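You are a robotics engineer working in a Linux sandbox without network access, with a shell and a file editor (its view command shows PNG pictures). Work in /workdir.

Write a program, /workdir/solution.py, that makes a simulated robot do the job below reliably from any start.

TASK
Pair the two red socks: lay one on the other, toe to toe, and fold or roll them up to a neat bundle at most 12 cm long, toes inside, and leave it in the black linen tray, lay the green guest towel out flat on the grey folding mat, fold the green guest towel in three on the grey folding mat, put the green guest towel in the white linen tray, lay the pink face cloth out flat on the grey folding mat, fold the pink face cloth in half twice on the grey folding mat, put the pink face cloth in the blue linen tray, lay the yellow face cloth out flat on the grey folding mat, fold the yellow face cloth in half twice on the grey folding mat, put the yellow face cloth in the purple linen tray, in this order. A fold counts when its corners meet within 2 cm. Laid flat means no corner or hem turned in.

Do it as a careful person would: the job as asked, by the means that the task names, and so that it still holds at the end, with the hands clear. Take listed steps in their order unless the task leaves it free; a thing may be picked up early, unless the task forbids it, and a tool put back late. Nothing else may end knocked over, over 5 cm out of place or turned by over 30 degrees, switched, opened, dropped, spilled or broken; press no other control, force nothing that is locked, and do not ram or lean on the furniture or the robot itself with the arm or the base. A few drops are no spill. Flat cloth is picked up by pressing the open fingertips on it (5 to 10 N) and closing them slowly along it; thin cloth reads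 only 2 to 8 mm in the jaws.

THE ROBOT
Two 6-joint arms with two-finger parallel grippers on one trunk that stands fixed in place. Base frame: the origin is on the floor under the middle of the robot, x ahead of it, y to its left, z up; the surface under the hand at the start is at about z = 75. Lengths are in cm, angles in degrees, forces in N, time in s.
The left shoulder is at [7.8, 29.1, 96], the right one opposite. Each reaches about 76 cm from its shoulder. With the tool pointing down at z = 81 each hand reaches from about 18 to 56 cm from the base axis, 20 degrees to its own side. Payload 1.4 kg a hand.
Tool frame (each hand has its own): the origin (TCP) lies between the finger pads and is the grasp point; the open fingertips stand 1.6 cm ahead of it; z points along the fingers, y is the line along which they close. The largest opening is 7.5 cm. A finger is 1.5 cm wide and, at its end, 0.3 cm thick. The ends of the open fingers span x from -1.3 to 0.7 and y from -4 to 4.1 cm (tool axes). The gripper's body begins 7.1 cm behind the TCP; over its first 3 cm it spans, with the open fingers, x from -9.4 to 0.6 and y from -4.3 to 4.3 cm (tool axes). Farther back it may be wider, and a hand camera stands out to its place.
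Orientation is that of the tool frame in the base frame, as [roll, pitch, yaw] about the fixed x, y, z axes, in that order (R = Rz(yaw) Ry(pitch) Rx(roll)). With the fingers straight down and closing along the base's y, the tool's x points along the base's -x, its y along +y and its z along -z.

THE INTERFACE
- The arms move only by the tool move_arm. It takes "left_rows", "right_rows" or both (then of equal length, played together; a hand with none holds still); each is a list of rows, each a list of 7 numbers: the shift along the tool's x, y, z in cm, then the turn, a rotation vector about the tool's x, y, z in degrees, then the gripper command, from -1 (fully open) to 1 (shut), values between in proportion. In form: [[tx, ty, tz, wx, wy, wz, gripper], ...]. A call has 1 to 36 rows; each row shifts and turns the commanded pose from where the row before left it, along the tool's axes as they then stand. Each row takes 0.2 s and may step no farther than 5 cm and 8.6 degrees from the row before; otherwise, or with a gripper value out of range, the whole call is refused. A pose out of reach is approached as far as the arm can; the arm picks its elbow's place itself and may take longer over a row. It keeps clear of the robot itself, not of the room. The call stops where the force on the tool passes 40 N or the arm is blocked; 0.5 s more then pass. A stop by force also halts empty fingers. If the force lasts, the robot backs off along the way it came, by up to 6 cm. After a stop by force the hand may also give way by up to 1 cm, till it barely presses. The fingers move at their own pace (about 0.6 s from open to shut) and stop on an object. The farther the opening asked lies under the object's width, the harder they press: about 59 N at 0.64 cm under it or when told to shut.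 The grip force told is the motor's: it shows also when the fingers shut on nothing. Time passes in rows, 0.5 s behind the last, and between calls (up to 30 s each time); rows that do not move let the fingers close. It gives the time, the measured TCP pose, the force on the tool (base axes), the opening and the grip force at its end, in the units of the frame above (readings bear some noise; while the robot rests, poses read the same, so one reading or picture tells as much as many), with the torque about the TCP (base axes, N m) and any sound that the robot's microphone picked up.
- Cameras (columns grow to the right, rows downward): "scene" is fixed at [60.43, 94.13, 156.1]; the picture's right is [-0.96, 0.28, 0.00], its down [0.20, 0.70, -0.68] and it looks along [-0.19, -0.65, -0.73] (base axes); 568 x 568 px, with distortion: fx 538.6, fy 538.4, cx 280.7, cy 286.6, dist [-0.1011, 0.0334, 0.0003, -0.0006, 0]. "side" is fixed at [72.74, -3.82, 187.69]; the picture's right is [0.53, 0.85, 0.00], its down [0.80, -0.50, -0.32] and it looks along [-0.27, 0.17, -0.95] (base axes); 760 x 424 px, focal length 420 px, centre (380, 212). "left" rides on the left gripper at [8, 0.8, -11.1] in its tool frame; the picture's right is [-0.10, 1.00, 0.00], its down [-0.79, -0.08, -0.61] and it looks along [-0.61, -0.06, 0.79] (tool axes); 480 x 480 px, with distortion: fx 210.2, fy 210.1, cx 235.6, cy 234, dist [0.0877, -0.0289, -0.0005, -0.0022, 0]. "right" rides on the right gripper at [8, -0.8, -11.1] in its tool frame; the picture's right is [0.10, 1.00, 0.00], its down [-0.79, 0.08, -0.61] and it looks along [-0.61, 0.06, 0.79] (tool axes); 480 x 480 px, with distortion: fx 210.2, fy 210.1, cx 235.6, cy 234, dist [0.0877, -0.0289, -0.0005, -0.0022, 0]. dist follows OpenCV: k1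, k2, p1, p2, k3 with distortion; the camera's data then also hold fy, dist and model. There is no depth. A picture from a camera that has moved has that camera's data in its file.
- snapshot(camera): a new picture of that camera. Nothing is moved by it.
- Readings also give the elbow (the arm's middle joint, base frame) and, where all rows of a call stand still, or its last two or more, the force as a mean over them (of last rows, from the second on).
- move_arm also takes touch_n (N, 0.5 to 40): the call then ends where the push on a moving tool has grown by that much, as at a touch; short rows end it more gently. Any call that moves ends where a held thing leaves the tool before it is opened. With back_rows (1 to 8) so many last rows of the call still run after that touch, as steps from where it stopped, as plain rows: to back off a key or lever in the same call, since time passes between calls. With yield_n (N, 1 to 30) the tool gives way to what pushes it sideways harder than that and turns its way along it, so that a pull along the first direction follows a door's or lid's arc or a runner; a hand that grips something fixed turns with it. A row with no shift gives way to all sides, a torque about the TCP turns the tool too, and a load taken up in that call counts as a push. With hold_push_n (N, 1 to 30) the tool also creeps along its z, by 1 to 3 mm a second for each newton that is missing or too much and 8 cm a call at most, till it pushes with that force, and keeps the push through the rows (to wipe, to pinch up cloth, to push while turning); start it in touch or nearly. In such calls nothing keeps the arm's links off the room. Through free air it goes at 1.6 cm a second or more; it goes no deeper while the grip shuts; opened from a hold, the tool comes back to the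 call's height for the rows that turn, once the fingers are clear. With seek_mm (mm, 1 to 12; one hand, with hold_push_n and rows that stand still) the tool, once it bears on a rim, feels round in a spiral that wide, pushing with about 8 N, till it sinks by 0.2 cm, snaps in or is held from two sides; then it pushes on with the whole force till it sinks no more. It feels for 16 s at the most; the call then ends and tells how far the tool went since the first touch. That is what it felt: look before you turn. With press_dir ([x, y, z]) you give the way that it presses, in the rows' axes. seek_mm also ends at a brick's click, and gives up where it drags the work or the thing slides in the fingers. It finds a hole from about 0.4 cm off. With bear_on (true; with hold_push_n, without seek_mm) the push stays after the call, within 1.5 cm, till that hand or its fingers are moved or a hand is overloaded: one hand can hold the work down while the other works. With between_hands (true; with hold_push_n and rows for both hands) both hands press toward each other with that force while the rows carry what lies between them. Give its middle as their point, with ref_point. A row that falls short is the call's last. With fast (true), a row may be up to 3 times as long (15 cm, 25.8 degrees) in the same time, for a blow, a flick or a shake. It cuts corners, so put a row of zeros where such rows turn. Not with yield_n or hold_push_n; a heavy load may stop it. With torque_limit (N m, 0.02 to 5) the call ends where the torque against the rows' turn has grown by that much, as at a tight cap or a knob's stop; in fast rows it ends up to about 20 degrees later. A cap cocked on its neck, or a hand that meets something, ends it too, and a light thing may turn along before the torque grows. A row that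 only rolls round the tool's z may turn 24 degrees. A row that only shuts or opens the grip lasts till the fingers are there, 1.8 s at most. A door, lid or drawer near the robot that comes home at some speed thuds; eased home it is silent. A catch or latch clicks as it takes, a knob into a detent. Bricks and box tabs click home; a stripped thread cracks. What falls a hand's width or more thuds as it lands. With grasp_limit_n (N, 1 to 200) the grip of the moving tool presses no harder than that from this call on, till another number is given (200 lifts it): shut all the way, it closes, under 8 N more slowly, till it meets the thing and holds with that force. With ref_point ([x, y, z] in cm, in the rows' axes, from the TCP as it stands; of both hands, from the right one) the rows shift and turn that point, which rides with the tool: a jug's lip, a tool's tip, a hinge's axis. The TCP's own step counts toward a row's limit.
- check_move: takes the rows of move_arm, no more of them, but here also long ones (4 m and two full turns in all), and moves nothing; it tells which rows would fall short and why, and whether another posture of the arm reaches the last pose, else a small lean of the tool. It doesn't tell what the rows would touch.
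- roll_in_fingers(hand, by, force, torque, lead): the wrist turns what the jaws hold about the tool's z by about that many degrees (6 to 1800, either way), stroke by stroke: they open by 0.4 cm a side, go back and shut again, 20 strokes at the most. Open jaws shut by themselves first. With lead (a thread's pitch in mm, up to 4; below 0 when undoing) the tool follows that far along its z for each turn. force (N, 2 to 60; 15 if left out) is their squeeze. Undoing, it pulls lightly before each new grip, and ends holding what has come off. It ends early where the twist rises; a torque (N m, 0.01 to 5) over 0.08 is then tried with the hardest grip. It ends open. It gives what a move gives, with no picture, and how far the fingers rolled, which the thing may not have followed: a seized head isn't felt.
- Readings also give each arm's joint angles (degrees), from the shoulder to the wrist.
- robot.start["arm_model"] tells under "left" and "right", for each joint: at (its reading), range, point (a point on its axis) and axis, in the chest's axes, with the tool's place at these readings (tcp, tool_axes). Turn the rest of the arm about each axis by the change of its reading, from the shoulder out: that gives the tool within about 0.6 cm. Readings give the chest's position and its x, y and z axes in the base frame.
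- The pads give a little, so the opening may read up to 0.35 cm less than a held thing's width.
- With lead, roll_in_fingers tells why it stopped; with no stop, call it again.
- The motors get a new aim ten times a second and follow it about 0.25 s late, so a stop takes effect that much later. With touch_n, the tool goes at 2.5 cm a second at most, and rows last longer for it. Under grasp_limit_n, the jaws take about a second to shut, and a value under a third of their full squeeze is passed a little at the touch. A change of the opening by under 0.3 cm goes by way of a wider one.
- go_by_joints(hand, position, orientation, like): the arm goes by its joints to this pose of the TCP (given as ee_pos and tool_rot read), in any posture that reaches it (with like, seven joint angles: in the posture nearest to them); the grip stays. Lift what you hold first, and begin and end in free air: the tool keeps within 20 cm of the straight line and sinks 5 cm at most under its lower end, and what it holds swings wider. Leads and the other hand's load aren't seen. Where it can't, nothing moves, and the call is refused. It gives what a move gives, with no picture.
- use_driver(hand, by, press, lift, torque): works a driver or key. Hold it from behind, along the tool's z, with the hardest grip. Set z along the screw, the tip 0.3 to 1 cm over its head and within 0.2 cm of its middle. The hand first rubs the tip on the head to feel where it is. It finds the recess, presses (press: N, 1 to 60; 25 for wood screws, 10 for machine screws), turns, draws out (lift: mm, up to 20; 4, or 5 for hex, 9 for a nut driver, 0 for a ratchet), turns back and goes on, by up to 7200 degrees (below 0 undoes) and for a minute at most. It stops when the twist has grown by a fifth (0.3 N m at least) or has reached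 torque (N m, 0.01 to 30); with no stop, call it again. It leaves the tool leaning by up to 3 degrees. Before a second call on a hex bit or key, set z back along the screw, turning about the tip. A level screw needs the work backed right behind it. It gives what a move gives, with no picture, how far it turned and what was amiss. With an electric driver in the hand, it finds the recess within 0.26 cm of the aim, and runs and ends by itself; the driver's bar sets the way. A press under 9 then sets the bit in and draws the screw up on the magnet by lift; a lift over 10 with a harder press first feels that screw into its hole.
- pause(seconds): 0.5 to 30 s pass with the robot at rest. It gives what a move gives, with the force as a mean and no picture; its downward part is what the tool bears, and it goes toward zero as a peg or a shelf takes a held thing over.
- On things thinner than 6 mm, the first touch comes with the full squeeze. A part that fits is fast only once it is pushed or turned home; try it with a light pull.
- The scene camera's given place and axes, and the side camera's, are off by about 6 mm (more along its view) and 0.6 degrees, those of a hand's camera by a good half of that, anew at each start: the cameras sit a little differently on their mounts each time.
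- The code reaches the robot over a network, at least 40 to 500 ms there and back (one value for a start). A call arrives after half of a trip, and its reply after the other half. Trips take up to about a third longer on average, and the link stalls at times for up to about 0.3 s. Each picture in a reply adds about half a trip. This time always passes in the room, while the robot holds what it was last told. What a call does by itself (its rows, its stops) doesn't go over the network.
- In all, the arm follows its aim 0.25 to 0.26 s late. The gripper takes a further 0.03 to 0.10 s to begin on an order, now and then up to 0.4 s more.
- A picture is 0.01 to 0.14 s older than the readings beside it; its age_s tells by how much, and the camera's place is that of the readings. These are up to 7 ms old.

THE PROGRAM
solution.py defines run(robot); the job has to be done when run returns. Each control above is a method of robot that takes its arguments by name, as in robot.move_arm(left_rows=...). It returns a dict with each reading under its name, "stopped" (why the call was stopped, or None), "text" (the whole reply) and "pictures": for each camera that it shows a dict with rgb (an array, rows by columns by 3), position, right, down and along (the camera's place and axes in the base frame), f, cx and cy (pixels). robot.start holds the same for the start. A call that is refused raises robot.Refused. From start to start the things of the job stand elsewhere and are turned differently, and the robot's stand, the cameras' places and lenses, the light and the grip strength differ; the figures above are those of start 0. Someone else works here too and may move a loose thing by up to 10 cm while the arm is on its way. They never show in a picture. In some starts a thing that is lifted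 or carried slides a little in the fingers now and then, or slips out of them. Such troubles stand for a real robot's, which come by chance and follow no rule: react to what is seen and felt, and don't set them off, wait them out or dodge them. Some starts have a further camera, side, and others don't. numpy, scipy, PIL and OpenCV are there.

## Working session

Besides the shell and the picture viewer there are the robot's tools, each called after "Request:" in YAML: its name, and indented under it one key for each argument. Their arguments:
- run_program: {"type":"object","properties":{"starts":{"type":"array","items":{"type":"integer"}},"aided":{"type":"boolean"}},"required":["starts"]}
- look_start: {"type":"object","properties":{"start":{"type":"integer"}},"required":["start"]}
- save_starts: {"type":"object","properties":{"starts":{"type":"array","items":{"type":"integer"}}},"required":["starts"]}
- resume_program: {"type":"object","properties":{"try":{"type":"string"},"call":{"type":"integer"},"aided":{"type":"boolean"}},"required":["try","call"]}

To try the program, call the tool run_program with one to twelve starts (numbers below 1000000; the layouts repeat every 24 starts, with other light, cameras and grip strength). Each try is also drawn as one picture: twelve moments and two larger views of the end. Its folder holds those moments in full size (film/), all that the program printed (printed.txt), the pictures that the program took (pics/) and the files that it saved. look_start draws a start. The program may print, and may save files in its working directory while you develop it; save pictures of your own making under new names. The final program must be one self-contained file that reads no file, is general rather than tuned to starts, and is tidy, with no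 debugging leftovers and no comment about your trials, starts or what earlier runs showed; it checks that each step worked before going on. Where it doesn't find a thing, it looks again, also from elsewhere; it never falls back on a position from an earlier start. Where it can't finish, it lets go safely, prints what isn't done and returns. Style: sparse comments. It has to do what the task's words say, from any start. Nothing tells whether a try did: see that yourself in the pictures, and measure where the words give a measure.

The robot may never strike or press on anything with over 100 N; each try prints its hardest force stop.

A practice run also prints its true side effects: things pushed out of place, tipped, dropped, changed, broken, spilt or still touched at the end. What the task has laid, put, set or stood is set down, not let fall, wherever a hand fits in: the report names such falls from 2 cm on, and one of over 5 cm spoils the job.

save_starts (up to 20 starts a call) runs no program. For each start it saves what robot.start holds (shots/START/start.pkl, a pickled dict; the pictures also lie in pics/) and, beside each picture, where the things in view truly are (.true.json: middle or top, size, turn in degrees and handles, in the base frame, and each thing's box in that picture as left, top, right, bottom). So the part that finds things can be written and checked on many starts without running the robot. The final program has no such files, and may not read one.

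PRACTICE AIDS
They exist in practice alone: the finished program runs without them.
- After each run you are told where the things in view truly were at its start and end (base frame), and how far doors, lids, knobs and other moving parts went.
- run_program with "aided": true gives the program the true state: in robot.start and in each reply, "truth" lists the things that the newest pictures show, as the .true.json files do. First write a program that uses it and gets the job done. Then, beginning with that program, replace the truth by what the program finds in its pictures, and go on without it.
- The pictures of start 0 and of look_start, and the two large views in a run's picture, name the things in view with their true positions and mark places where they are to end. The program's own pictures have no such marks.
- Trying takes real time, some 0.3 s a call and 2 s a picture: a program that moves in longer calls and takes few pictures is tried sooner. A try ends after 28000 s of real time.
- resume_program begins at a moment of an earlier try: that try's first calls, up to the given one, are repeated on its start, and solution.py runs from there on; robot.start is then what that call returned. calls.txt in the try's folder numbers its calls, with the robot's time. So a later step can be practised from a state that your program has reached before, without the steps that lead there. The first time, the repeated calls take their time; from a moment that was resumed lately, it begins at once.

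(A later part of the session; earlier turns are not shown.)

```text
truly, at the end (base frame, cm): linen sock top [67.5, 3.3, 75.4], turned -131.0 degrees; red sock middle [26.7, -28.3, 75.7], its own corners (two of the hem, then the upper outer ends) [[20.7, -38.9, 76.2], [32.5, -31.4, 75.8], [31.5, -13.9, 75.7], [25.7, -14.7, 76.0]], the middle of its top edge [25.2, -30.9, 75.4], 100% lying open; red sock middle [29.3, -21.8, 80.2], its own corners (two of the hem, then the upper outer ends) [[28.6, -18.2, 89.0], [32.2, -28.4, 78.8], [31.1, -15.2, 76.1], [26.5, -15.3, 77.2]], the middle of its top edge [28.1, -23.7, 80.8], 45% lying open; green guest towel middle [61.5, -21.6, 77.9], its own corners [[62.5, -14.4, 75.3], [69.8, -21.3, 75.8], [54.2, -32.8, 75.4], [65.0, -16.0, 80.0]], 21% lying open; grey folding mat top [34.0, -27.8, 75.3], turned 90.0 degrees; linen towel top [33.0, 3.7, 75.4], turned -90.0 degrees; pink face cloth middle [34.2, -59.9, 77.0], its own corners [[27.5, -53.8, 76.0], [31.1, -61.5, 75.3], [30.6, -71.0, 75.3], [30.4, -52.2, 76.1]], 30% lying open; linen pink top [26.0, 21.4, 75.4], turned -90.0 degrees; yellow face cloth middle [31.6, -39.1, 82.5], its own corners [[26.6, -45.8, 75.6], [34.2, -32.4, 75.6], [35.1, -34.6, 98.3], [34.8, -37.4, 76.8]], 23% lying open; linen yellow top [45.0, 21.8, 75.4], turned -91.0 degrees; address label middle [37.5, 38.0, 82.5], turned -90.0 degrees; red tape gun middle [35.4, 52.9, 77.9], turned 2.0 degrees; label feeder middle [40.1, 38.0, 78.7], turned -90.0 degrees; brown carton back bottom flap middle [25.4, 73.0, 76.1], turned to 0.0 degrees (shut 90.0, open 0.0); blue linen tray middle [26.0, 21.4, 76.5], turned -90.0 degrees; brown carton back wall middle [34.0, 73.0, 76.1], turned to 178.0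 degrees (shut 90.0, open 0.0)
truly, parts that move: brown carton right bottom flap turns from 90 (shut) to 0 (open) degrees: -0 at the start, -0 to -0 on the way, -0 at the end; brown carton back bottom flap turns from 90 (shut) to 0 (open) degrees: 0 at the start, 0 to 0 on the way, 0 at the end; brown carton right wall turns from 90 (shut) to 0 (open) degrees: 2 at the start, 2 to 2 on the way, 2 at the end; brown carton back wall turns from 90 (shut) to 0 (open) degrees: 178 at the start, 178 to 178 on the way, 178 at the end
solution.py:631: RuntimeWarning: Mean of empty slice.
  mid = pts.mean(0)
  ret = um.true_divide(

start 67: the program ran to its end; ended at 1054 s after 549 calls; force stops 0; side effects: none; picture: runs/009_start67/film.png
truly, at the start (base frame, cm): linen sock top [62.9, 57.8, 75.4], turned -178.0 degrees; red sock middle [27.0, 11.6, 75.7], its own corners (two of the hem, then the upper outer ends) [[20.2, -1.3, 75.9], [33.2, 9.4, 75.8], [29.7, 26.6, 75.9], [24.2, 25.1, 76.0]], the middle of its top edge [25.9, 8.9, 75.4], 100% lying open; red sock middle [41.9, 14.7, 75.7], its own corners (two of the hem, then the upper outer ends) [[35.6, 1.6, 75.9], [48.2, 12.8, 75.8], [44.0, 29.8, 75.8], [38.6, 28.1, 76.0]], the middle of its top edge [40.9, 12.0, 75.4], 100% lying open; green guest towel middle [66.9, 24.9, 77.6], its own corners [[72.6, 33.4, 75.3], [74.5, 22.0, 75.7], [54.6, 16.7, 75.4], [72.4, 28.7, 79.6]], 23% lying open; grey folding mat top [34.0, 17.2, 75.3], turned 90.0 degrees; linen towel top [30.8, 48.0, 75.4], turned -91.0 degrees; pink face cloth middle [31.1, -16.1, 77.4], its own corners [[24.8, -8.4, 76.1], [27.8, -17.6, 75.3], [34.7, -17.6, 79.5], [29.7, -6.2, 76.1]], 24% lying open; linen pink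 top [23.7, 68.3, 75.4], turned -91.0 degrees; yellow face cloth middle [57.3, -4.0, 76.9], its own corners [[66.7, -0.8, 77.3], [64.4, -8.7, 75.9], [55.7, -16.4, 76.2], [58.6, 4.4, 75.3]], 31% lying open; linen yellow top [43.4, 66.5, 75.4], turned -91.0 degrees; white linen tray middle [30.8, 48.0, 76.5], turned -91.0 degrees
truly, at the end (base frame, cm): linen sock top [62.9, 57.8, 75.4], turned -178.0 degrees; red sock middle [62.4, 57.2, 77.2], its own corners (two of the hem, then the upper outer ends) [[59.0, 57.5, 76.6], [58.6, 58.4, 80.2], [58.8, 57.6, 75.6], [61.2, 52.7, 75.5]], the middle of its top edge [61.9, 54.4, 76.4], 31% lying open; red sock middle [62.3, 57.3, 76.9], its own corners (two of the hem, then the upper outer ends) [[57.0, 58.3, 75.9], [58.4, 57.4, 79.4], [58.0, 57.1, 75.8], [60.3, 52.5, 76.6]], the middle of its top edge [64.2, 56.2, 77.4], 36% lying open; green guest towel middle [29.5, 50.9, 76.6], its own corners [[19.7, 56.1, 79.1], [42.5, 53.4, 77.0], [39.8, 41.8, 76.7], [15.7, 48.5, 77.5]], 34% lying open; grey folding mat top [34.0, 17.2, 75.3], turned 90.0 degrees; linen towel top [29.8, 49.7, 75.4], turned -93.0 degrees; pink face cloth middle [24.2, 67.9, 76.8], its own corners [[18.0, 72.5, 75.8], [20.2, 73.3, 76.0], [20.8, 75.2, 75.7], [17.4, 74.1, 76.6]], 29% lying open; linen pink top [23.7, 68.3, 75.4], turned -91.0 degrees; yellow face cloth middle [44.3, 66.7, 76.9], its own corners [[40.9, 60.7, 75.7], [38.1, 61.5, 77.1], [36.4, 62.7, 75.7], [38.5, 61.6, 76.0]], 28% lying open; linen yellow top [43.4, 66.5, 75.4], turned -91.0 degrees; white linen tray middle [29.8, 49.7, 76.5], turned -93.0 degrees; blue linen tray middle [23.7, 68.3, 76.5], turned -91.0 degrees; purple linen tray middle [43.4, 66.5, 76.5], turned -91.0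 degrees; address label middle [37.5, 83.0, 82.5], turned -90.0 degrees
truly, parts that move: light switch rocker turns from -7 (shut) to 7 (open) degrees: -7 at the start, -7 to -7 on the way, -7 at the end
```

```bash
cd /workdir; ls; wc -l src/*.py; ls runs | tail -15
```

```text
build.sh
mk.sh
pics
runs
shots
solution.py
src
src_007
src_009
start0
tools
view
   155 src/a_base.py
   119 src/b_view.py
   109 src/c_world.py
   228 src/d_rig.py
   100 src/dev.py
   222 src/e_see.py
   238 src/f_hands.py
   147 src/g_cloth.py
   225 src/h_fold.py
   151 src/i_socks.py
    19 src/j_job.py
    13 src/x_dev.py
    70 src/x_e1.py
   100 src/x_e2.py
    31 src/x_map.py
    30 src/x_map2.py
    83 src/x_prim.py
  2040 total
007_start8
008_start2
008_start3
009_start48
009_start49
009_start50
009_start51
009_start52
009_start53
009_start57
009_start58
009_start59
009_start60
009_start65
009_start67
```

```bash
cd /workdir; cat src/a_base.py src/b_view.py src/c_world.py
```

```text
import functools
import itertools
import math
import re

import cv2
import numpy as np
from scipy import ndimage, spatial
from scipy.spatial.transform import Rotation

HANDS = ("left", "right")
SIDE = {"left": 1.0, "right": -1.0}
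UP = np.array([0.0, 0.0, 1.0])
OPEN, SHUT = -1.0, 1.0


class Failed(Exception):
    pass


# ---------------------------------------------------------------- geometry

def vec(*a):
    return np.array(a, float)


def norm(v):
    return float(np.linalg.norm(v))


def unit(v):
    return np.asarray(v, float) / (norm(v) + 1e-12)


def at(xy, z):
    return vec(xy[0], xy[1], z)


def perp(v):
    return vec(-v[1], v[0])


def heading(v):
    return math.degrees(math.atan2(v[1], v[0]))


def toward(deg):
    return vec(math.cos(math.radians(deg)), math.sin(math.radians(deg)))


def wrap(deg, period=360.0):
    return (deg + period / 2) % period - period / 2


def rot(rotvec_deg):
    return cv2.Rodrigues(np.radians(np.asarray(rotvec_deg, float)))[0]


def rotvec(R):
    return np.degrees(Rotation.from_matrix(R).as_rotvec())


def tool_frame(yaw, lean=0.0):
    """Fingers down, camera looking along `yaw`; `lean` swings the fingers that way."""
    angles = np.stack(np.broadcast_arrays(yaw, -np.asarray(lean)), -1)
    return Rotation.from_euler("ZY", angles, degrees=True).as_matrix() * [-1, 1, -1]


def tipped(way, deg):
    """The turn that swings fingers that point down by `deg` toward the level direction `way`."""
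    return Rotation.from_rotvec(raised(np.asarray(way)[..., ::-1] * [deg, -deg], 0.0), degrees=True).as_matrix()


def raised(pts, z):
    pts = np.asarray(pts, float)
    return np.concatenate([pts[..., :2], np.full(pts.shape[:-1] + (1,), z)], -1)


def rectangle(centre, yaw, size):
    u, v = toward(yaw) * size[0] / 2, toward(yaw + 90) * size[1] / 2
    return np.array([u + v, v - u, -u - v, u - v]) + centre


# ---------------------------------------------------------------- arm

SHOULDER_Z, UPPER, FORE, WRIST, FINGER, CRANK, TIP = 96.0, 26.4, (24.5, 6.0), 7.4, 16.63, 4.4, 1.6
LIMITS = np.array([[-145, 170], [-85, 115], [31, 172], [-85, 85], [5, 175], [-114, 114]], float)
PLATE = vec(15.4, 41.5, 85.5)  # how far the robot's base plate reaches in x, y and z

# the hand as balls in tool axes: place, radius toward the robot's body, radius toward the other arm, lowest height
HAND_BALLS = np.array([(x, s * y, *rest) for x, y, *rest in (
    (0, 2.5, 0.5, 2.7, 1.7, 70), (-1, 3.5, -4, 4.0, 2.0, 77.3),
    (-1.8, 3.5, -8.6, 3.3, 1.7, 79.5), (-7, 3.5, -8.6, 4.7, 1.7, 79.5)) for s in (1, -1)]
    + [(-4.4, 0, -13, 4.2, 3.5, 81), (3, 0, -12, 2.4, 2.0, 79.5), (8, 0, -11.5, 2.9, 2.2, 79.7)])
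LINK_RADII = (5.0, 4.8, 5.9, 3.8, 4.0, 5.0, 7.2, 5.2, 5.8, 4.8)
OUTER_RADII, RADII = np.r_[HAND_BALLS[:, 3], LINK_RADII], np.r_[HAND_BALLS[:, 4], LINK_RADII]


def arm_base(hand):
    return vec(6.0, 30.0 * SIDE[hand])


def forward(hand, q):
    """TCP, tool axes and the centres of the arm's balls, for one set of joint angles or many."""
    s, j = SIDE[hand], np.radians(q).T[..., None]
    az, lift, pitch = -s * j[0], j[1] + j[2] - math.pi / 2, j[1] + j[2] + j[3] - math.pi / 2
    out = np.concatenate([np.cos(az), np.sin(az), 0 * az], -1)
    shoulder = at(arm_base(hand), SHOULDER_Z) + 2 * out
    elbow = shoulder + UPPER * (np.sin(j[1]) * out + np.cos(j[1]) * UP)
    wrist = elbow + np.cos(lift) * (FORE[0] * out + FORE[1] * UP) + np.sin(lift) * (FORE[1] * out - FORE[0] * UP)
    centre = wrist + WRIST * (np.cos(pitch) * out - np.sin(pitch) * UP)
    R = (Rotation.from_euler("ZYZ", np.concatenate([az, pitch, s * (j[4] - math.pi / 2)], -1))
         * Rotation.from_euler("XY", np.concatenate([-s * j[5], 0 * az + math.pi / 2], -1))).as_matrix()
    p = centre + R @ vec(CRANK, 0, FINGER)
    links = ([centre, centre + 4.5 * (np.sin(pitch) * out + np.cos(pitch) * UP)]
             + [wrist + t * (elbow - wrist) for t in (0, 0.25, 0.5, 0.75, 1)]
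             + [shoulder + t * (elbow - shoulder) for t in (0.75, 0.25, 0.5)])
    return p, R, np.concatenate([p[..., None, :] + HAND_BALLS[:, :3] @ R.swapaxes(-1, -2), np.stack(links, -2)], -2)


def inverse(hand, p, R):
    """Joint angles with the elbow up, for one pose or many; beyond the arm's length the elbow overstretches."""
    s, fore = SIDE[hand], math.hypot(*FORE)
    (yx, yy, yz), (zx, zy, zz) = R[..., 1].T, R[..., 2].T
    cx, cy, cz = (p - FINGER * R[..., 2] - CRANK * R[..., 0] - at(arm_base(hand), SHOULDER_Z)).T
    az = np.arctan2(cy, cx)
    ca, sa = np.cos(az), np.sin(az)
    pitch, swing = np.arctan2(-zz, zx * ca + zy * sa), np.arcsin(0.999999 * (zy * ca - zx * sa))
    cp, sp = np.cos(pitch), np.sin(pitch)
    r, h = np.hypot(cx, cy) - 2.0 - WRIST * cp, cz + WRIST * sp
    far = np.hypot(r, h)
    d = np.minimum(np.maximum(far, 2.0), UPPER + fore - 1e-3)
    q2 = np.arctan2(r, h) - np.arccos((UPPER ** 2 + d * d - fore ** 2) / (2 * UPPER * d))
    q3 = np.arccos((d * d - UPPER ** 2 - fore ** 2) / (2 * UPPER * fore)) + math.atan2(FORE[1], FORE[0])
    out = yx * ca + yy * sa
    roll = np.arctan2(out * sp + yz * cp, (yy * ca - yx * sa) * np.cos(swing) - (out * cp - yz * sp) * np.sin(swing))
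    return np.degrees([-s * az, q2, q3 - 0.1 * (far - d), pitch - q2 - q3 + math.pi / 2,
                       math.pi / 2 + s * swing, -s * roll]).T


def body_gap(hand, pts):
    """Room left between the hand and the robot's plate, its mast or the upper arm."""
    own = pts[:, :len(HAND_BALLS)]
    over = np.abs(own) - PLATE
    gaps = [np.linalg.norm(np.maximum(over, 0), axis=-1) + np.minimum(over.max(-1), 0),
            np.linalg.norm(own[..., :2], axis=-1) - 5.0,
            np.linalg.norm(own - pts[:, -1:], axis=-1) - 4.5,
            np.linalg.norm(own - at(arm_base(hand), SHOULDER_Z - 2), axis=-1) - 6.0]
    return (np.min(gaps, 0) - HAND_BALLS[:, 3]).min(1)


def arm_gaps(a, b):
    """Room between the arms, for every pose of one with every pose of the other."""
    d = spatial.distance.cdist(a.reshape(-1, 3), b.reshape(-1, 3)).reshape(len(a), len(RADII), len(b), len(RADII))
    return ((d - RADII[:, None, None]).min(1) - RADII).min(-1)
# ---------------------------------------------------------------- pictures

TABLE_Z, MAT_Z, RIM_Z = 75.0, 75.3, 78.0
MAT_SIZE = (34.0, 43.0)

# log(R/G), log(B/G) against the grey of the mat
TINTS = {"grey": (0.0, 0.0), "wood": (0.17, -0.30), "red": (0.85, -0.10), "green": (-0.36, -0.30),
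         "pink": (0.43, 0.05), "yellow": (0.17, -0.76), "blue": (-0.28, 0.27), "purple": (0.21, 0.43)}
TINT_NAMES = list(TINTS)
TINT_TABLE = np.array(list(TINTS.values()), np.float32)
CLOTH_COLOURS = ("red", "green", "pink", "yellow")
# how well a log brightness, taken against the mat's, suits each kind of grey
GREYS = {"black": ((-0.45, -0.1), (1, -1)), "white": ((-1.0, -0.4, 0.0, 0.4), (-1, 0, 0.3, 1)),
         "grey": ((-0.7, -0.4, 0.25, 0.5), (-0.6, 1, 1, -0.6))}

# outlines of the two open fingers about their tips, in the left camera's picture
FINGER_OUTLINES = (((-23.6, 33.6), (-7.6, 10.8), (0, 0), (3.6, 4.8), (5, 17), (4.8, 40)),
                   ((-0.8, 37.6), (-2.8, 7.6), (0, 0), (7.2, 7.6), (17, 23.6), (33, 36)))
FINGERTIPS = np.array([[0.75, -3.92, 1.6], [0.75, 3.92, 1.6]])


def sample(img, uv, outside=0.0):
    uv = np.asarray(uv, np.float32)
    flat = uv if uv.ndim == 3 else uv.reshape(1, -1, 2)
    out = cv2.remap(img, flat, None, cv2.INTER_LINEAR, borderValue=(outside,) * 4)
    return out.reshape(uv.shape[:-1] + img.shape[2:])


def nearest_tint(ch):
    d = ((ch[..., None, :2] - TINT_TABLE) ** 2).sum(-1)
    return d.argmin(-1), np.sqrt(d.min(-1))


class View:
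    """A picture with its camera; R's columns are the picture's right, down and along."""

    def __init__(self, name, pic):
        self.name, self.rgb = name, np.ascontiguousarray(pic["rgb"])
        self.pos = np.array(pic["position"], float)
        u, _, vt = np.linalg.svd(np.array([pic["right"], pic["down"], pic["along"]], float).T)
        self.R = u @ vt
        self.K = np.array([[pic["f"], 0, pic["cx"]], [0, pic.get("fy", pic["f"]), pic["cy"]], [0, 0, 1]], float)
        self.dist = np.array(pic.get("dist", np.zeros(5)), float)
        a = np.log(cv2.GaussianBlur(self.rgb.astype(np.float32), (0, 0), 0.7) + 4)
        self.ch = np.dstack([a[..., 0] - a[..., 1], a[..., 2] - a[..., 1], a[..., 1]])
        self.free = np.ones(self.rgb.shape[:2], np.float32)

    def project(self, pts):
        c = (np.asarray(pts, float) - self.pos) @ self.R
        depth = np.maximum(c[..., 2], 1e-3)
        x, y = c[..., 0] / depth, c[..., 1] / depth
        r2 = x * x + y * y
        k1, k2, p1, p2, k3 = self.dist
        f = 1 + r2 * (k1 + r2 * (k2 + r2 * k3))
        u = self.K[0, 0] * (x * f + 2 * p1 * x * y + p2 * (r2 + 2 * x * x)) + self.K[0, 2]
        v = self.K[1, 1] * (y * f + p1 * (r2 + 2 * y * y) + 2 * p2 * x * y) + self.K[1, 2]
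        return np.where((r2 < 2.6)[..., None], np.stack([u, v], -1), -1e4)

    def ideal(self, uv):
        n = cv2.undistortPoints(np.asarray(uv, float).reshape(-1, 1, 2), self.K, self.dist).reshape(-1, 2)
        return np.c_[n, np.ones(len(n))]

    def on_plane(self, uv, z):
        d = self.ideal(uv) @ self.R.T
        return self.pos + d * ((z - self.pos[2]) / np.minimum(d[:, 2], -1e-3))[:, None]

    def balance(self, cast, places):
        """Takes colour cast and exposure out, judged by the mat and the wood around it; returns them."""
        uv = self.project(places)
        s = sample(self.ch, uv)[sample(self.free, uv) > 0.99]
        s = s[s[:, 2] > 3.5]
        for reach in (0.2, 0.12, 0.08):
            kind, off = nearest_tint(s - cast)
            good = (kind < 2) & (off < reach)
            if good.sum() > 30:
                cast = np.median(s[good] - np.c_[TINT_TABLE[kind[good]], 0.15 * kind[good]], 0)
        self.ch -= cast
        return cast

    def fingertips(self, guesses):
        """Where the open fingers' tips stand in a hand's picture."""
        img, found = np.log(cv2.GaussianBlur(self.rgb.astype(np.float32), (0, 0), 0.7) + 8), []
        outlines = np.array(FINGER_OUTLINES, float)
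        if self.name == "right":
            outlines = outlines[::-1, ::-1] * [-1, 1]
        shifts = np.mgrid[-14:14.1:0.5, -12:12.1:0.5].reshape(2, -1).T
        for guess, outline in zip(guesses, outlines):
            score = np.zeros(len(shifts))
            for a, b in zip(outline, outline[1:]):
                out = -perp(unit(b - a)) * 1.8
                pts = guess + shifts[:, None] + np.linspace(a, b, 6)[1:-1]
                step = np.linalg.norm(sample(img, pts + out) - sample(img, pts - out), axis=-1)
                score += np.minimum(step, 0.9).sum(1)
            found.append(guess + shifts[score.argmax()])
        return np.array(found)

    def mat_edges(self, corners, reach):
        """Rows (side, ideal ray) where grey turns to wood within `reach` pixels of the mat's outline."""
        found, steps = [], np.arange(-reach - 6, reach + 7.0)
        for k in range(4):
            a, b = corners[k], corners[(k + 1) % 4]
            pts, along = np.linspace(a, b, 34)[2:-2], unit(b - a)
            uv = self.project(pts)
            t = self.project(pts + 0.1 * along) - uv
            n = np.c_[-t[:, 1], t[:, 0]] / (np.linalg.norm(t, axis=1)[:, None] + 1e-9)
            n *= np.sign(((self.project(pts - 0.1 * at(perp(along), 0)) - uv) * n).sum(1))[:, None]
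            grid = uv[:, None] + steps[None, :, None] * n[:, None]
            s, free = sample(self.ch, grid), sample(self.free, grid) > 0.99
            w, off = (s[..., 0] * 0.17 - s[..., 1] * 0.3) / 0.119, np.abs(s[..., 0] * 0.3 + s[..., 1] * 0.17) / 0.345
            grey = free & (np.abs(w) < 0.4) & (off < 0.08) & (np.abs(s[..., 2] + 0.15) < 0.7)
            wood = free & (w > 0.55) & (w < 1.6) & (off < 0.1) & (s[..., 2] > -1.0)
            hit = (w[:, 6:-6] < 0.5) & (w[:, 7:-5] >= 0.5) & wood[:, 8:-4] & wood[:, 9:-3]
            for j in range(5):
                hit &= grey[:, j:j - 12]
            for i in np.flatnonzero(hit.any(1)):
                j = 6 + min(np.flatnonzero(hit[i]), key=lambda j: abs(steps[j + 6]))
                found.append([k, *(uv[i] + n[i] * (steps[j] + (0.5 - w[i, j]) / (w[i, j + 1] - w[i, j])))])
        found = np.array(found).reshape(-1, 3)
        return np.c_[found[:, 0], self.ideal(found[:, 1:])] if len(found) else np.zeros((0, 4))
# ---------------------------------------------------------------- calibration

PLAIN_CAST = vec(0.0, 0.0, 4.4)


class World:
    """Running estimate of the mat's place and of how joints and cameras differ from their readings."""

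    SLOT = {"left": 3, "right": 18, "scene": 33, "side": 39}

    def __init__(self):
        arm = [1, 1, 1, 3, 2.5, 2.5] + [0.8, 1.2, 0.8] + [0.3] * 3 + [0.35] * 3
        fixed = [0.6] * 3 + [0.5] * 3
        self.x = np.zeros(45)
        self.info = np.diag(1 / np.array([4, 4, 4] + arm * 2 + fixed * 2, float) ** 2)
        self.cast, self.fixed = {}, set()

    def mat(self, x=None, shrink=0.0):
        x = self.x if x is None else x
        return rectangle(x[:2], x[2], np.array(MAT_SIZE) - 2 * shrink)

    def bias(self, hand, q, x=None):
        x = (self.x if x is None else x)[self.SLOT[hand]:]
        j = np.radians(q).T
        a, b, c = j[1], j[1] + j[2] - math.radians(104), j[1] + j[2] + j[3] - math.pi / 2
        load = [0.8 * np.sin(a) + 0.5 * np.cos(b) - 0.6, np.cos(b) + 0.3 * np.cos(c) - 0.9, np.cos(c)]
        d = np.zeros_like(q) + x[:6]
        d[..., 1:4] += x[6:9] * np.array(load).T
        return d

    def true_pose(self, hand, read, x=None):
        q = inverse(hand, *read)
        return forward(hand, q + self.bias(hand, q, x))[:2]

    def read_joints(self, hand, p, R):
        q = inverse(hand, p, R)
        return q - self.bias(hand, q - self.bias(hand, q))

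    def camera(self, name, given, read, x):
        """True place and axes of a camera; x may end in six numbers for this picture's own error."""
        i = self.SLOT[name]
        if name not in HANDS:
            return given[0] + x[i:i + 3], rot(x[i + 3:i + 6]) @ given[1]
        p, R = self.true_pose(name, read, x)
        if len(x) > 45:
            p, R = p + x[45:48], rot(x[48:51]) @ R
        return (p + R @ (read[1].T @ (given[0] - read[0]) + x[i + 9:i + 12]),
                R @ rot(x[i + 12:i + 15]) @ read[1].T @ given[1])

    def place(self, view, read=None, tips=False, own=True):
        """Puts the picture's camera where it truly is, and learns from it."""
        name, given = view.name, (view.pos, view.R)
        view.pos, view.R = self.camera(name, given, read, self.x)
        spread = (np.mgrid[-16:32:1.5, -30:30:1.5].reshape(2, -1).T @ rot([0, 0, self.x[2]])[:2, :2].T) + self.x[:2]
        first = name not in self.cast
        self.cast[name] = view.balance(self.cast.get(name, PLAIN_CAST), raised(spread, MAT_Z))
        if name in self.fixed:
            return view
        seen = None
        if tips:
            guess = (FINGERTIPS @ read[1].T + read[0] - given[0]) @ given[1] @ view.R.T + view.pos
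            seen = view.ideal(view.fingertips(view.project(guess)))[:, :2]
        own_info = np.diag(1 / np.array([0.25] * 3 + [0.45] * 3) ** 2)
        prior, x0 = np.block([[self.info, np.zeros((45, 6))], [np.zeros((6, 45)), own_info]]), np.r_[self.x, np.zeros(6)]
        i = self.SLOT[name]
        used = [0, 1, 2] + (list(range(i, i + 15)) + list(range(45, 51)) if name in HANDS else list(range(i, i + 6)))
        f, x = view.K[0, 0], x0.copy()

        def misfit(x, edges):
            pos, R = self.camera(name, given, read, x)
            c = raised(self.mat(x), MAT_Z) - pos
            n = (np.cross(c, np.roll(c, -1, 0)) @ R)[edges[:, 0].astype(int)]
            r = f * (n * edges[:, 1:]).sum(1) / np.linalg.norm(n[:, :2], axis=1) / 1.5
            if seen is None:
                return r
            mount = x[i + 9:i + 15]
            c = (FINGERTIPS - read[1].T @ (given[0] - read[0]) - mount[:3]) @ rot(mount[3:]) @ read[1].T @ given[1]
            return np.r_[r, f * (c[:, :2] / c[:, 2:] - seen).ravel() / 1.2]

        H = prior
        for reach, scales in ((38 if first else 14, (20, 6, 2)), (5, (1, 1))):
            edges = view.mat_edges(raised(self.mat(x), MAT_Z), reach)
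            if len(edges) < 8:
                break
            for scale in scales:
                r = misfit(x, edges)
                J = np.zeros((len(r), 51))
                for k in used:
                    J[:, k] = (misfit(x + 1e-3 * np.eye(51)[k], edges) - r) / 1e-3
                w = 1 / (1 + (r / scale) ** 2)
                H = prior + J.T @ (J * w[:, None])
                x = x - np.linalg.solve(H, J.T @ (w * r) + prior @ (x - x0))
            view.pos, view.R = self.camera(name, given, read, x)
        view.edges = np.bincount(edges[:, 0].astype(int), minlength=4)
        self.x = x[:45]
        self.info = H[:45, :45] - H[:45, 45:] @ np.linalg.solve(H[45:, 45:], H[45:, :45])
        view.pos, view.R = self.camera(name, given, read, x if own else self.x)
        if name not in HANDS and (view.edges > 6).sum() >= 3:
            self.fixed.add(name)
        return view

    def find_mat(self, views):
        """First guess at the mat: the grey rectangle that has wood around it."""
        for view in views:
            view.balance(PLAIN_CAST, raised(np.mgrid[20:70:2, -45:45:2].reshape(2, -1).T, MAT_Z))
        patch = Patch(views, "grey", vec(40, 0), 70, MAT_Z, 0.5)
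        score, place, yaw = patch.fit_rectangle(MAT_SIZE, range(-20, 21, 2), 0.4)
        self.x[:3] = *place, yaw
        return score
```

```bash
cd /workdir; cat src/d_rig.py
```

```text
# ---------------------------------------------------------------- motion

CRUISE_Z = 85.0
BLOCKED = 10.0  # plans that cost this much can't be carried out

# tilts (about x and y) and spins (about z) by which a carrying hand may depart from the axes wished for
OFFSETS = np.array(sorted(((x, y, spin) for x in range(-72, 73, 8) for y in range(-72, 73, 8) if math.hypot(x, y) < 73
                           for spin in (0, 15, -15, 30, -30, 50, -50, 75, -75)), key=norm), float)
OFFSET_TURNS = (Rotation.from_rotvec(OFFSETS * [1, 1, 0], degrees=True)
                * Rotation.from_rotvec(OFFSETS * [0, 0, 1], degrees=True)).as_matrix()


def between(a, b, t):
    return a[0] + t * (b[0] - a[0]), a[1] @ rot(t * rotvec(a[1].T @ b[1]))


def other(hand):
    return HANDS[1 - HANDS.index(hand)]


def jaws(opening):
    return 1 - 2 * min(opening, 7.5) / 7.5


def tip_pose(tip, R):
    return tip - TIP * R[..., 2], R


def parked(hand):
    yaw = 55 * SIDE[hand]
    return at(arm_base(hand) + 22 * toward(yaw), 97), tool_frame(yaw)


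class Rig:
    """Moves the hands and takes pictures, all in true poses."""

    def __init__(self, robot):
        self.robot, self.now, self.world = robot, robot.start, World()
        self.command = {h: self.reading(h) for h in HANDS}
        self.grip = {h: jaws(self.gap(h)) for h in HANDS}

    def reading(self, hand):
        R = Rotation.from_euler("xyz", self.now[hand + "_tool_rot"], degrees=True).as_matrix()
        return np.array(self.now[hand + "_ee_pos"], float), R

    def pose(self, hand):
        return self.world.true_pose(hand, self.reading(hand))

    def tip(self, hand):
        p, R = self.pose(hand)
        return p + TIP * R[:, 2]

    def aim(self, hand):
        return self.world.true_pose(hand, self.command[hand])

    def gap(self, hand):
        return self.now[hand + "_finger_gap"]

    def force(self, hand):
        return np.array(self.now.get(hand + "_mean force", self.now[hand + "_contact_force"]), float)

    def mask_arms(self, view):
        for h in HANDS:
            p, R = self.reading(h)
            if h == view.name:
                view.free[310:, 60:440] = 0
                for s in (-1, 1):
                    y = self.gap(h) / 2
                    finger = [(1.3, y - 0.5, 1.9), (1.3, y + 0.9, 1.9), (1.0, y + 2.9, -5.5), (1.0, y - 0.5, -7),
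                              (-5, y - 0.6, -7), (-1.5, y - 0.6, 1.6)]
                    uv = view.project(p + (np.array(finger) * [1, s, 1]) @ R.T)
                    cv2.fillConvexPoly(view.free, cv2.convexHull(uv[uv[:, 0] > -1e3].astype(np.int32)), 0.0)
                continue
            pts = forward(h, inverse(h, *self.pose(h)))[2]
            for uv, depth, r in zip(view.project(pts), (pts - view.pos) @ view.R[:, 2], OUTER_RADII + 0.7):
                if depth > r and uv[0] > -1e3:
                    cv2.circle(view.free, (int(uv[0]), int(uv[1])), int(view.K[0, 0] * r / depth) + 2, 0.0, -1)
        return view

    def view_of(self, name, pic, **options):
        view = self.mask_arms(View(name, pic))
        return self.world.place(view, self.reading(name) if name in HANDS else None, **options)

    def look(self, name, **options):
        return self.view_of(name, self.robot.snapshot(camera=name)["pictures"][name], **options)

    # planning

    def room(self, hand, p, R):
        """For many poses: the room left to joint limits, robot and table, and the arm's balls."""
        q = self.world.read_joints(hand, p, R)
        pts = forward(hand, q)[2]
        slack = np.minimum(q - LIMITS[:, 0], LIMITS[:, 1] - q).min(1)
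        height = (p[:, 2:] + R[:, 2] @ HAND_BALLS[:, :3].T - HAND_BALLS[:, 5]).min(1)
        return np.min([slack / 4, body_gap(hand, pts) - 0.5, height], 0), pts

    def choose(self, wishes, rise=0.0):
        """wishes: hand -> (fingertip, axes to choose from, their costs). Returns the cost and each hand's choice."""
        ranked = []
        for h, (tip, Rs, cost) in wishes.items():
            room, pts = self.room(h, *tip_pose(tip, Rs))
            if rise:
                room = np.minimum(room, self.room(h, *tip_pose(tip + rise * UP, Rs))[0])
            cost = cost + (room < 0) * (BLOCKED - 5 * room) + 0.3 * np.clip(1.5 - room, 0, 1.5)
            order = np.argsort(cost)[:120]
            ranked.append((order, cost[order], pts[order]))
        if len(ranked) == 1:
            return ranked[0][1][0], {h: ranked[0][0][0] for h in wishes}
        (ia, ca, a), (ib, cb, b) = ranked
        if arm_gaps(a[:1], b[:1]) > 3.5:
            return ca[0] + cb[0], dict(zip(wishes, (ia[0], ib[0])))
        gap = arm_gaps(a, b)
        total = ca[:, None] + cb + 0.6 * np.maximum(3.5 - gap, 0) + (gap < 1.2) * BLOCKED
        i, j = np.unravel_index(total.argmin(), total.shape)
        return total[i, j], dict(zip(wishes, (ia[i], ib[j])))

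    def route(self, paths):
        """paths: hand -> list of (fingertip, axes wished for). Returns the worst cost and poses within reach."""
        poses, last, worst = {h: [] for h in paths}, {}, 0.0
        for stops in zip(*paths.values()):
            for count in (60, len(OFFSETS)):
                offsets, wishes = OFFSETS[:count], {}
                for h, (tip, R) in zip(paths, stops):
                    cost = ((offsets / [40, 40, 45]) ** 2 + ((offsets - last.get(h, offsets)) / 40) ** 2).sum(1)
                    wishes[h] = (tip, OFFSET_TURNS[:count] @ R, cost)
                cost, chosen = self.choose(wishes)
                if cost < 0.5:
                    break
            worst = max(worst, cost)
            for h, i in chosen.items():
                last[h] = 0.7 * OFFSETS[i]
                poses[h].append(tip_pose(wishes[h][0], wishes[h][1][i]))
        return worst, poses

    def swing(self, starts, goals):
        """Poses along the joints' straight way, kept high in between, and the least room on it."""
        t, poses, pts, room = np.linspace(0, 1, 13)[:, None], {}, [], 9.0
        for h in HANDS:
            a, b = starts[h], goals.get(h, starts[h])
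            p, R, _ = forward(h, (1 - t) * inverse(h, *a) + t * inverse(h, *b))
            ramps = [end[0][2] + 1.5 * np.linalg.norm(p[:, :2] - end[0][:2], axis=1) for end in (a, b)]
            p[:, 2] = np.maximum(p[:, 2], np.minimum(np.minimum(*ramps), CRUISE_Z + TIP))
            left, balls = self.room(h, p, R)
            pts.append(balls)
            if h in goals:
                poses[h], room = list(zip(p, R))[1:], min(room, left[1:-1].min() - min(left[0], left[-1], 0) + 0.4)
        gap = np.diag(arm_gaps(*pts))
        return poses, min(room, gap[1:-1].min() - min(gap[0], gap[-1], 4.0) + 0.5)

    # moving

    def play(self, tracks, onward=False, **options):
        """tracks: hand -> list of (position, axes, grip), one a row. Returns why it ended early, or None.
        With `onward` it goes on past rows that fall short and past the loss of what a hand held."""
        count, k, first = max(len(t) for t in tracks.values()), 2.9 if options.get("fast") else 1.0, 0
        while first < count:
            rows = {}
            for h, track in tracks.items():
                p, R = self.command[h]
                rows[h + "_rows"] = []
                for i in range(first, min(first + 36, count)):
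                    *pose, g = track[min(i, len(track) - 1)]
                    p2, R2, _ = forward(h, self.world.read_joints(h, *pose))
                    shift, turn = R.T @ (p2 - p), rotvec(R.T @ R2)
                    shift *= min(1.0, 4.95 * k / (norm(shift) + 1e-9)) * (norm(shift) > 0.02)
                    turn *= min(1.0, 8.5 * k / (norm(turn) + 1e-9)) * (norm(turn) > 0.05)
                    rows[h + "_rows"].append([float(v) for v in (*shift, *turn, g)])
                    p, R = p + R @ shift, R @ rot(turn)
                self.command[h], self.grip[h] = (p, R), g
            self.now = self.robot.move_arm(**rows, **options)
            why = self.now["stopped"] or next((s for s in self.now["text"].split("\n") if "out of reach" in s), None)
            if not why:
                first += 36
                continue
            for h in tracks:
                self.command[h] = self.reading(h)
            row = re.search(r"row (\d+)", why)
            if not (onward and row and ("out of reach" in why or "left the tool" in why)):
                return why
            first += max(1, int(row.group(1)))
        return None

    def go(self, poses, step=4.0, grip=None, **options):
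        """Straight through each hand's list of poses, at `step` cm a row at most; the hands pass theirs together."""
        ways = {h: [self.aim(h)] + p for h, p in poses.items()}
        turn, joint = (18.0, 13.0) if options.get("fast") else (8.0, 8.0)
        legs = np.max([[max(norm(b[0] - a[0]) / step, norm(rotvec(a[1].T @ b[1])) / turn,
                            np.abs(wrap(inverse(h, *b) - inverse(h, *a)))[:3].max() / joint, 1e-3)
                        for a, b in zip(way, way[1:])] for h, way in ways.items()], 0)
        clock = np.r_[0, np.cumsum(legs)]
        marks = np.linspace(0, clock[-1], math.ceil(clock[-1]) + 1)[1:]
        if options.get("fast"):
            marks = np.r_[marks[:-1] - 0.3 * marks[0], clock[-1] - marks[0] * vec(0.6, 0.15, 0, 0)]
        stops = np.interp(marks, clock, np.arange(len(clock)) * (1 - 1e-9))
        return self.play({h: [(*between(way[int(s)], way[int(s) + 1], s % 1), self.grip[h] if grip is None else grip)
                              for s in stops] for h, way in ways.items()}, **options)

    def hold_still(self, grips, **options):
        """grips: hand -> gripper command for each row."""
        return self.play({h: [(*self.aim(h), g) for g in gs] for h, gs in grips.items()}, **options)

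    def carry(self, paths, step=3.5, **options):
        return self.go(self.route(paths)[1], step, onward=True, **options)

    def travel(self, goals, grip=OPEN):
        """Takes empty hands to their goals; a hand without one stands aside."""
        here, aside = {h: self.aim(h) for h in HANDS}, {h: parked(h) for h in HANDS}
        goals = {**aside, **goals}
        plans = [[goals]] + [[{h: goals[h]}, goals] for h in HANDS] + [[{h: aside[h]}, goals] for h in HANDS]
        best = (-1e9, None)
        for plan in plans + [[aside, goals]] + [[{h: aside[h]}, aside, {h: goals[h]}, goals] for h in HANDS]:
            state, legs = dict(here), []
            for leg in plan:
                leg = {h: g for h, g in leg.items() if norm(g[0] - state[h][0]) + norm(g[1] - state[h][1]) > 0.05
                       and not (g is aside[h] and norm(g[0] - state[h][0]) < 3)}
                if leg:
                    legs.append(self.swing(state, leg))
                    state.update(leg)
            room = min((leg[1] for leg in legs), default=0.0)
            if room > best[0]:
                best = (room, legs)
            if room >= 0:
                break
        for poses, _ in best[1]:
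            why = self.go(poses, 9.0, grip, fast=True, onward=True)
            if why:
                return why
        return None
```

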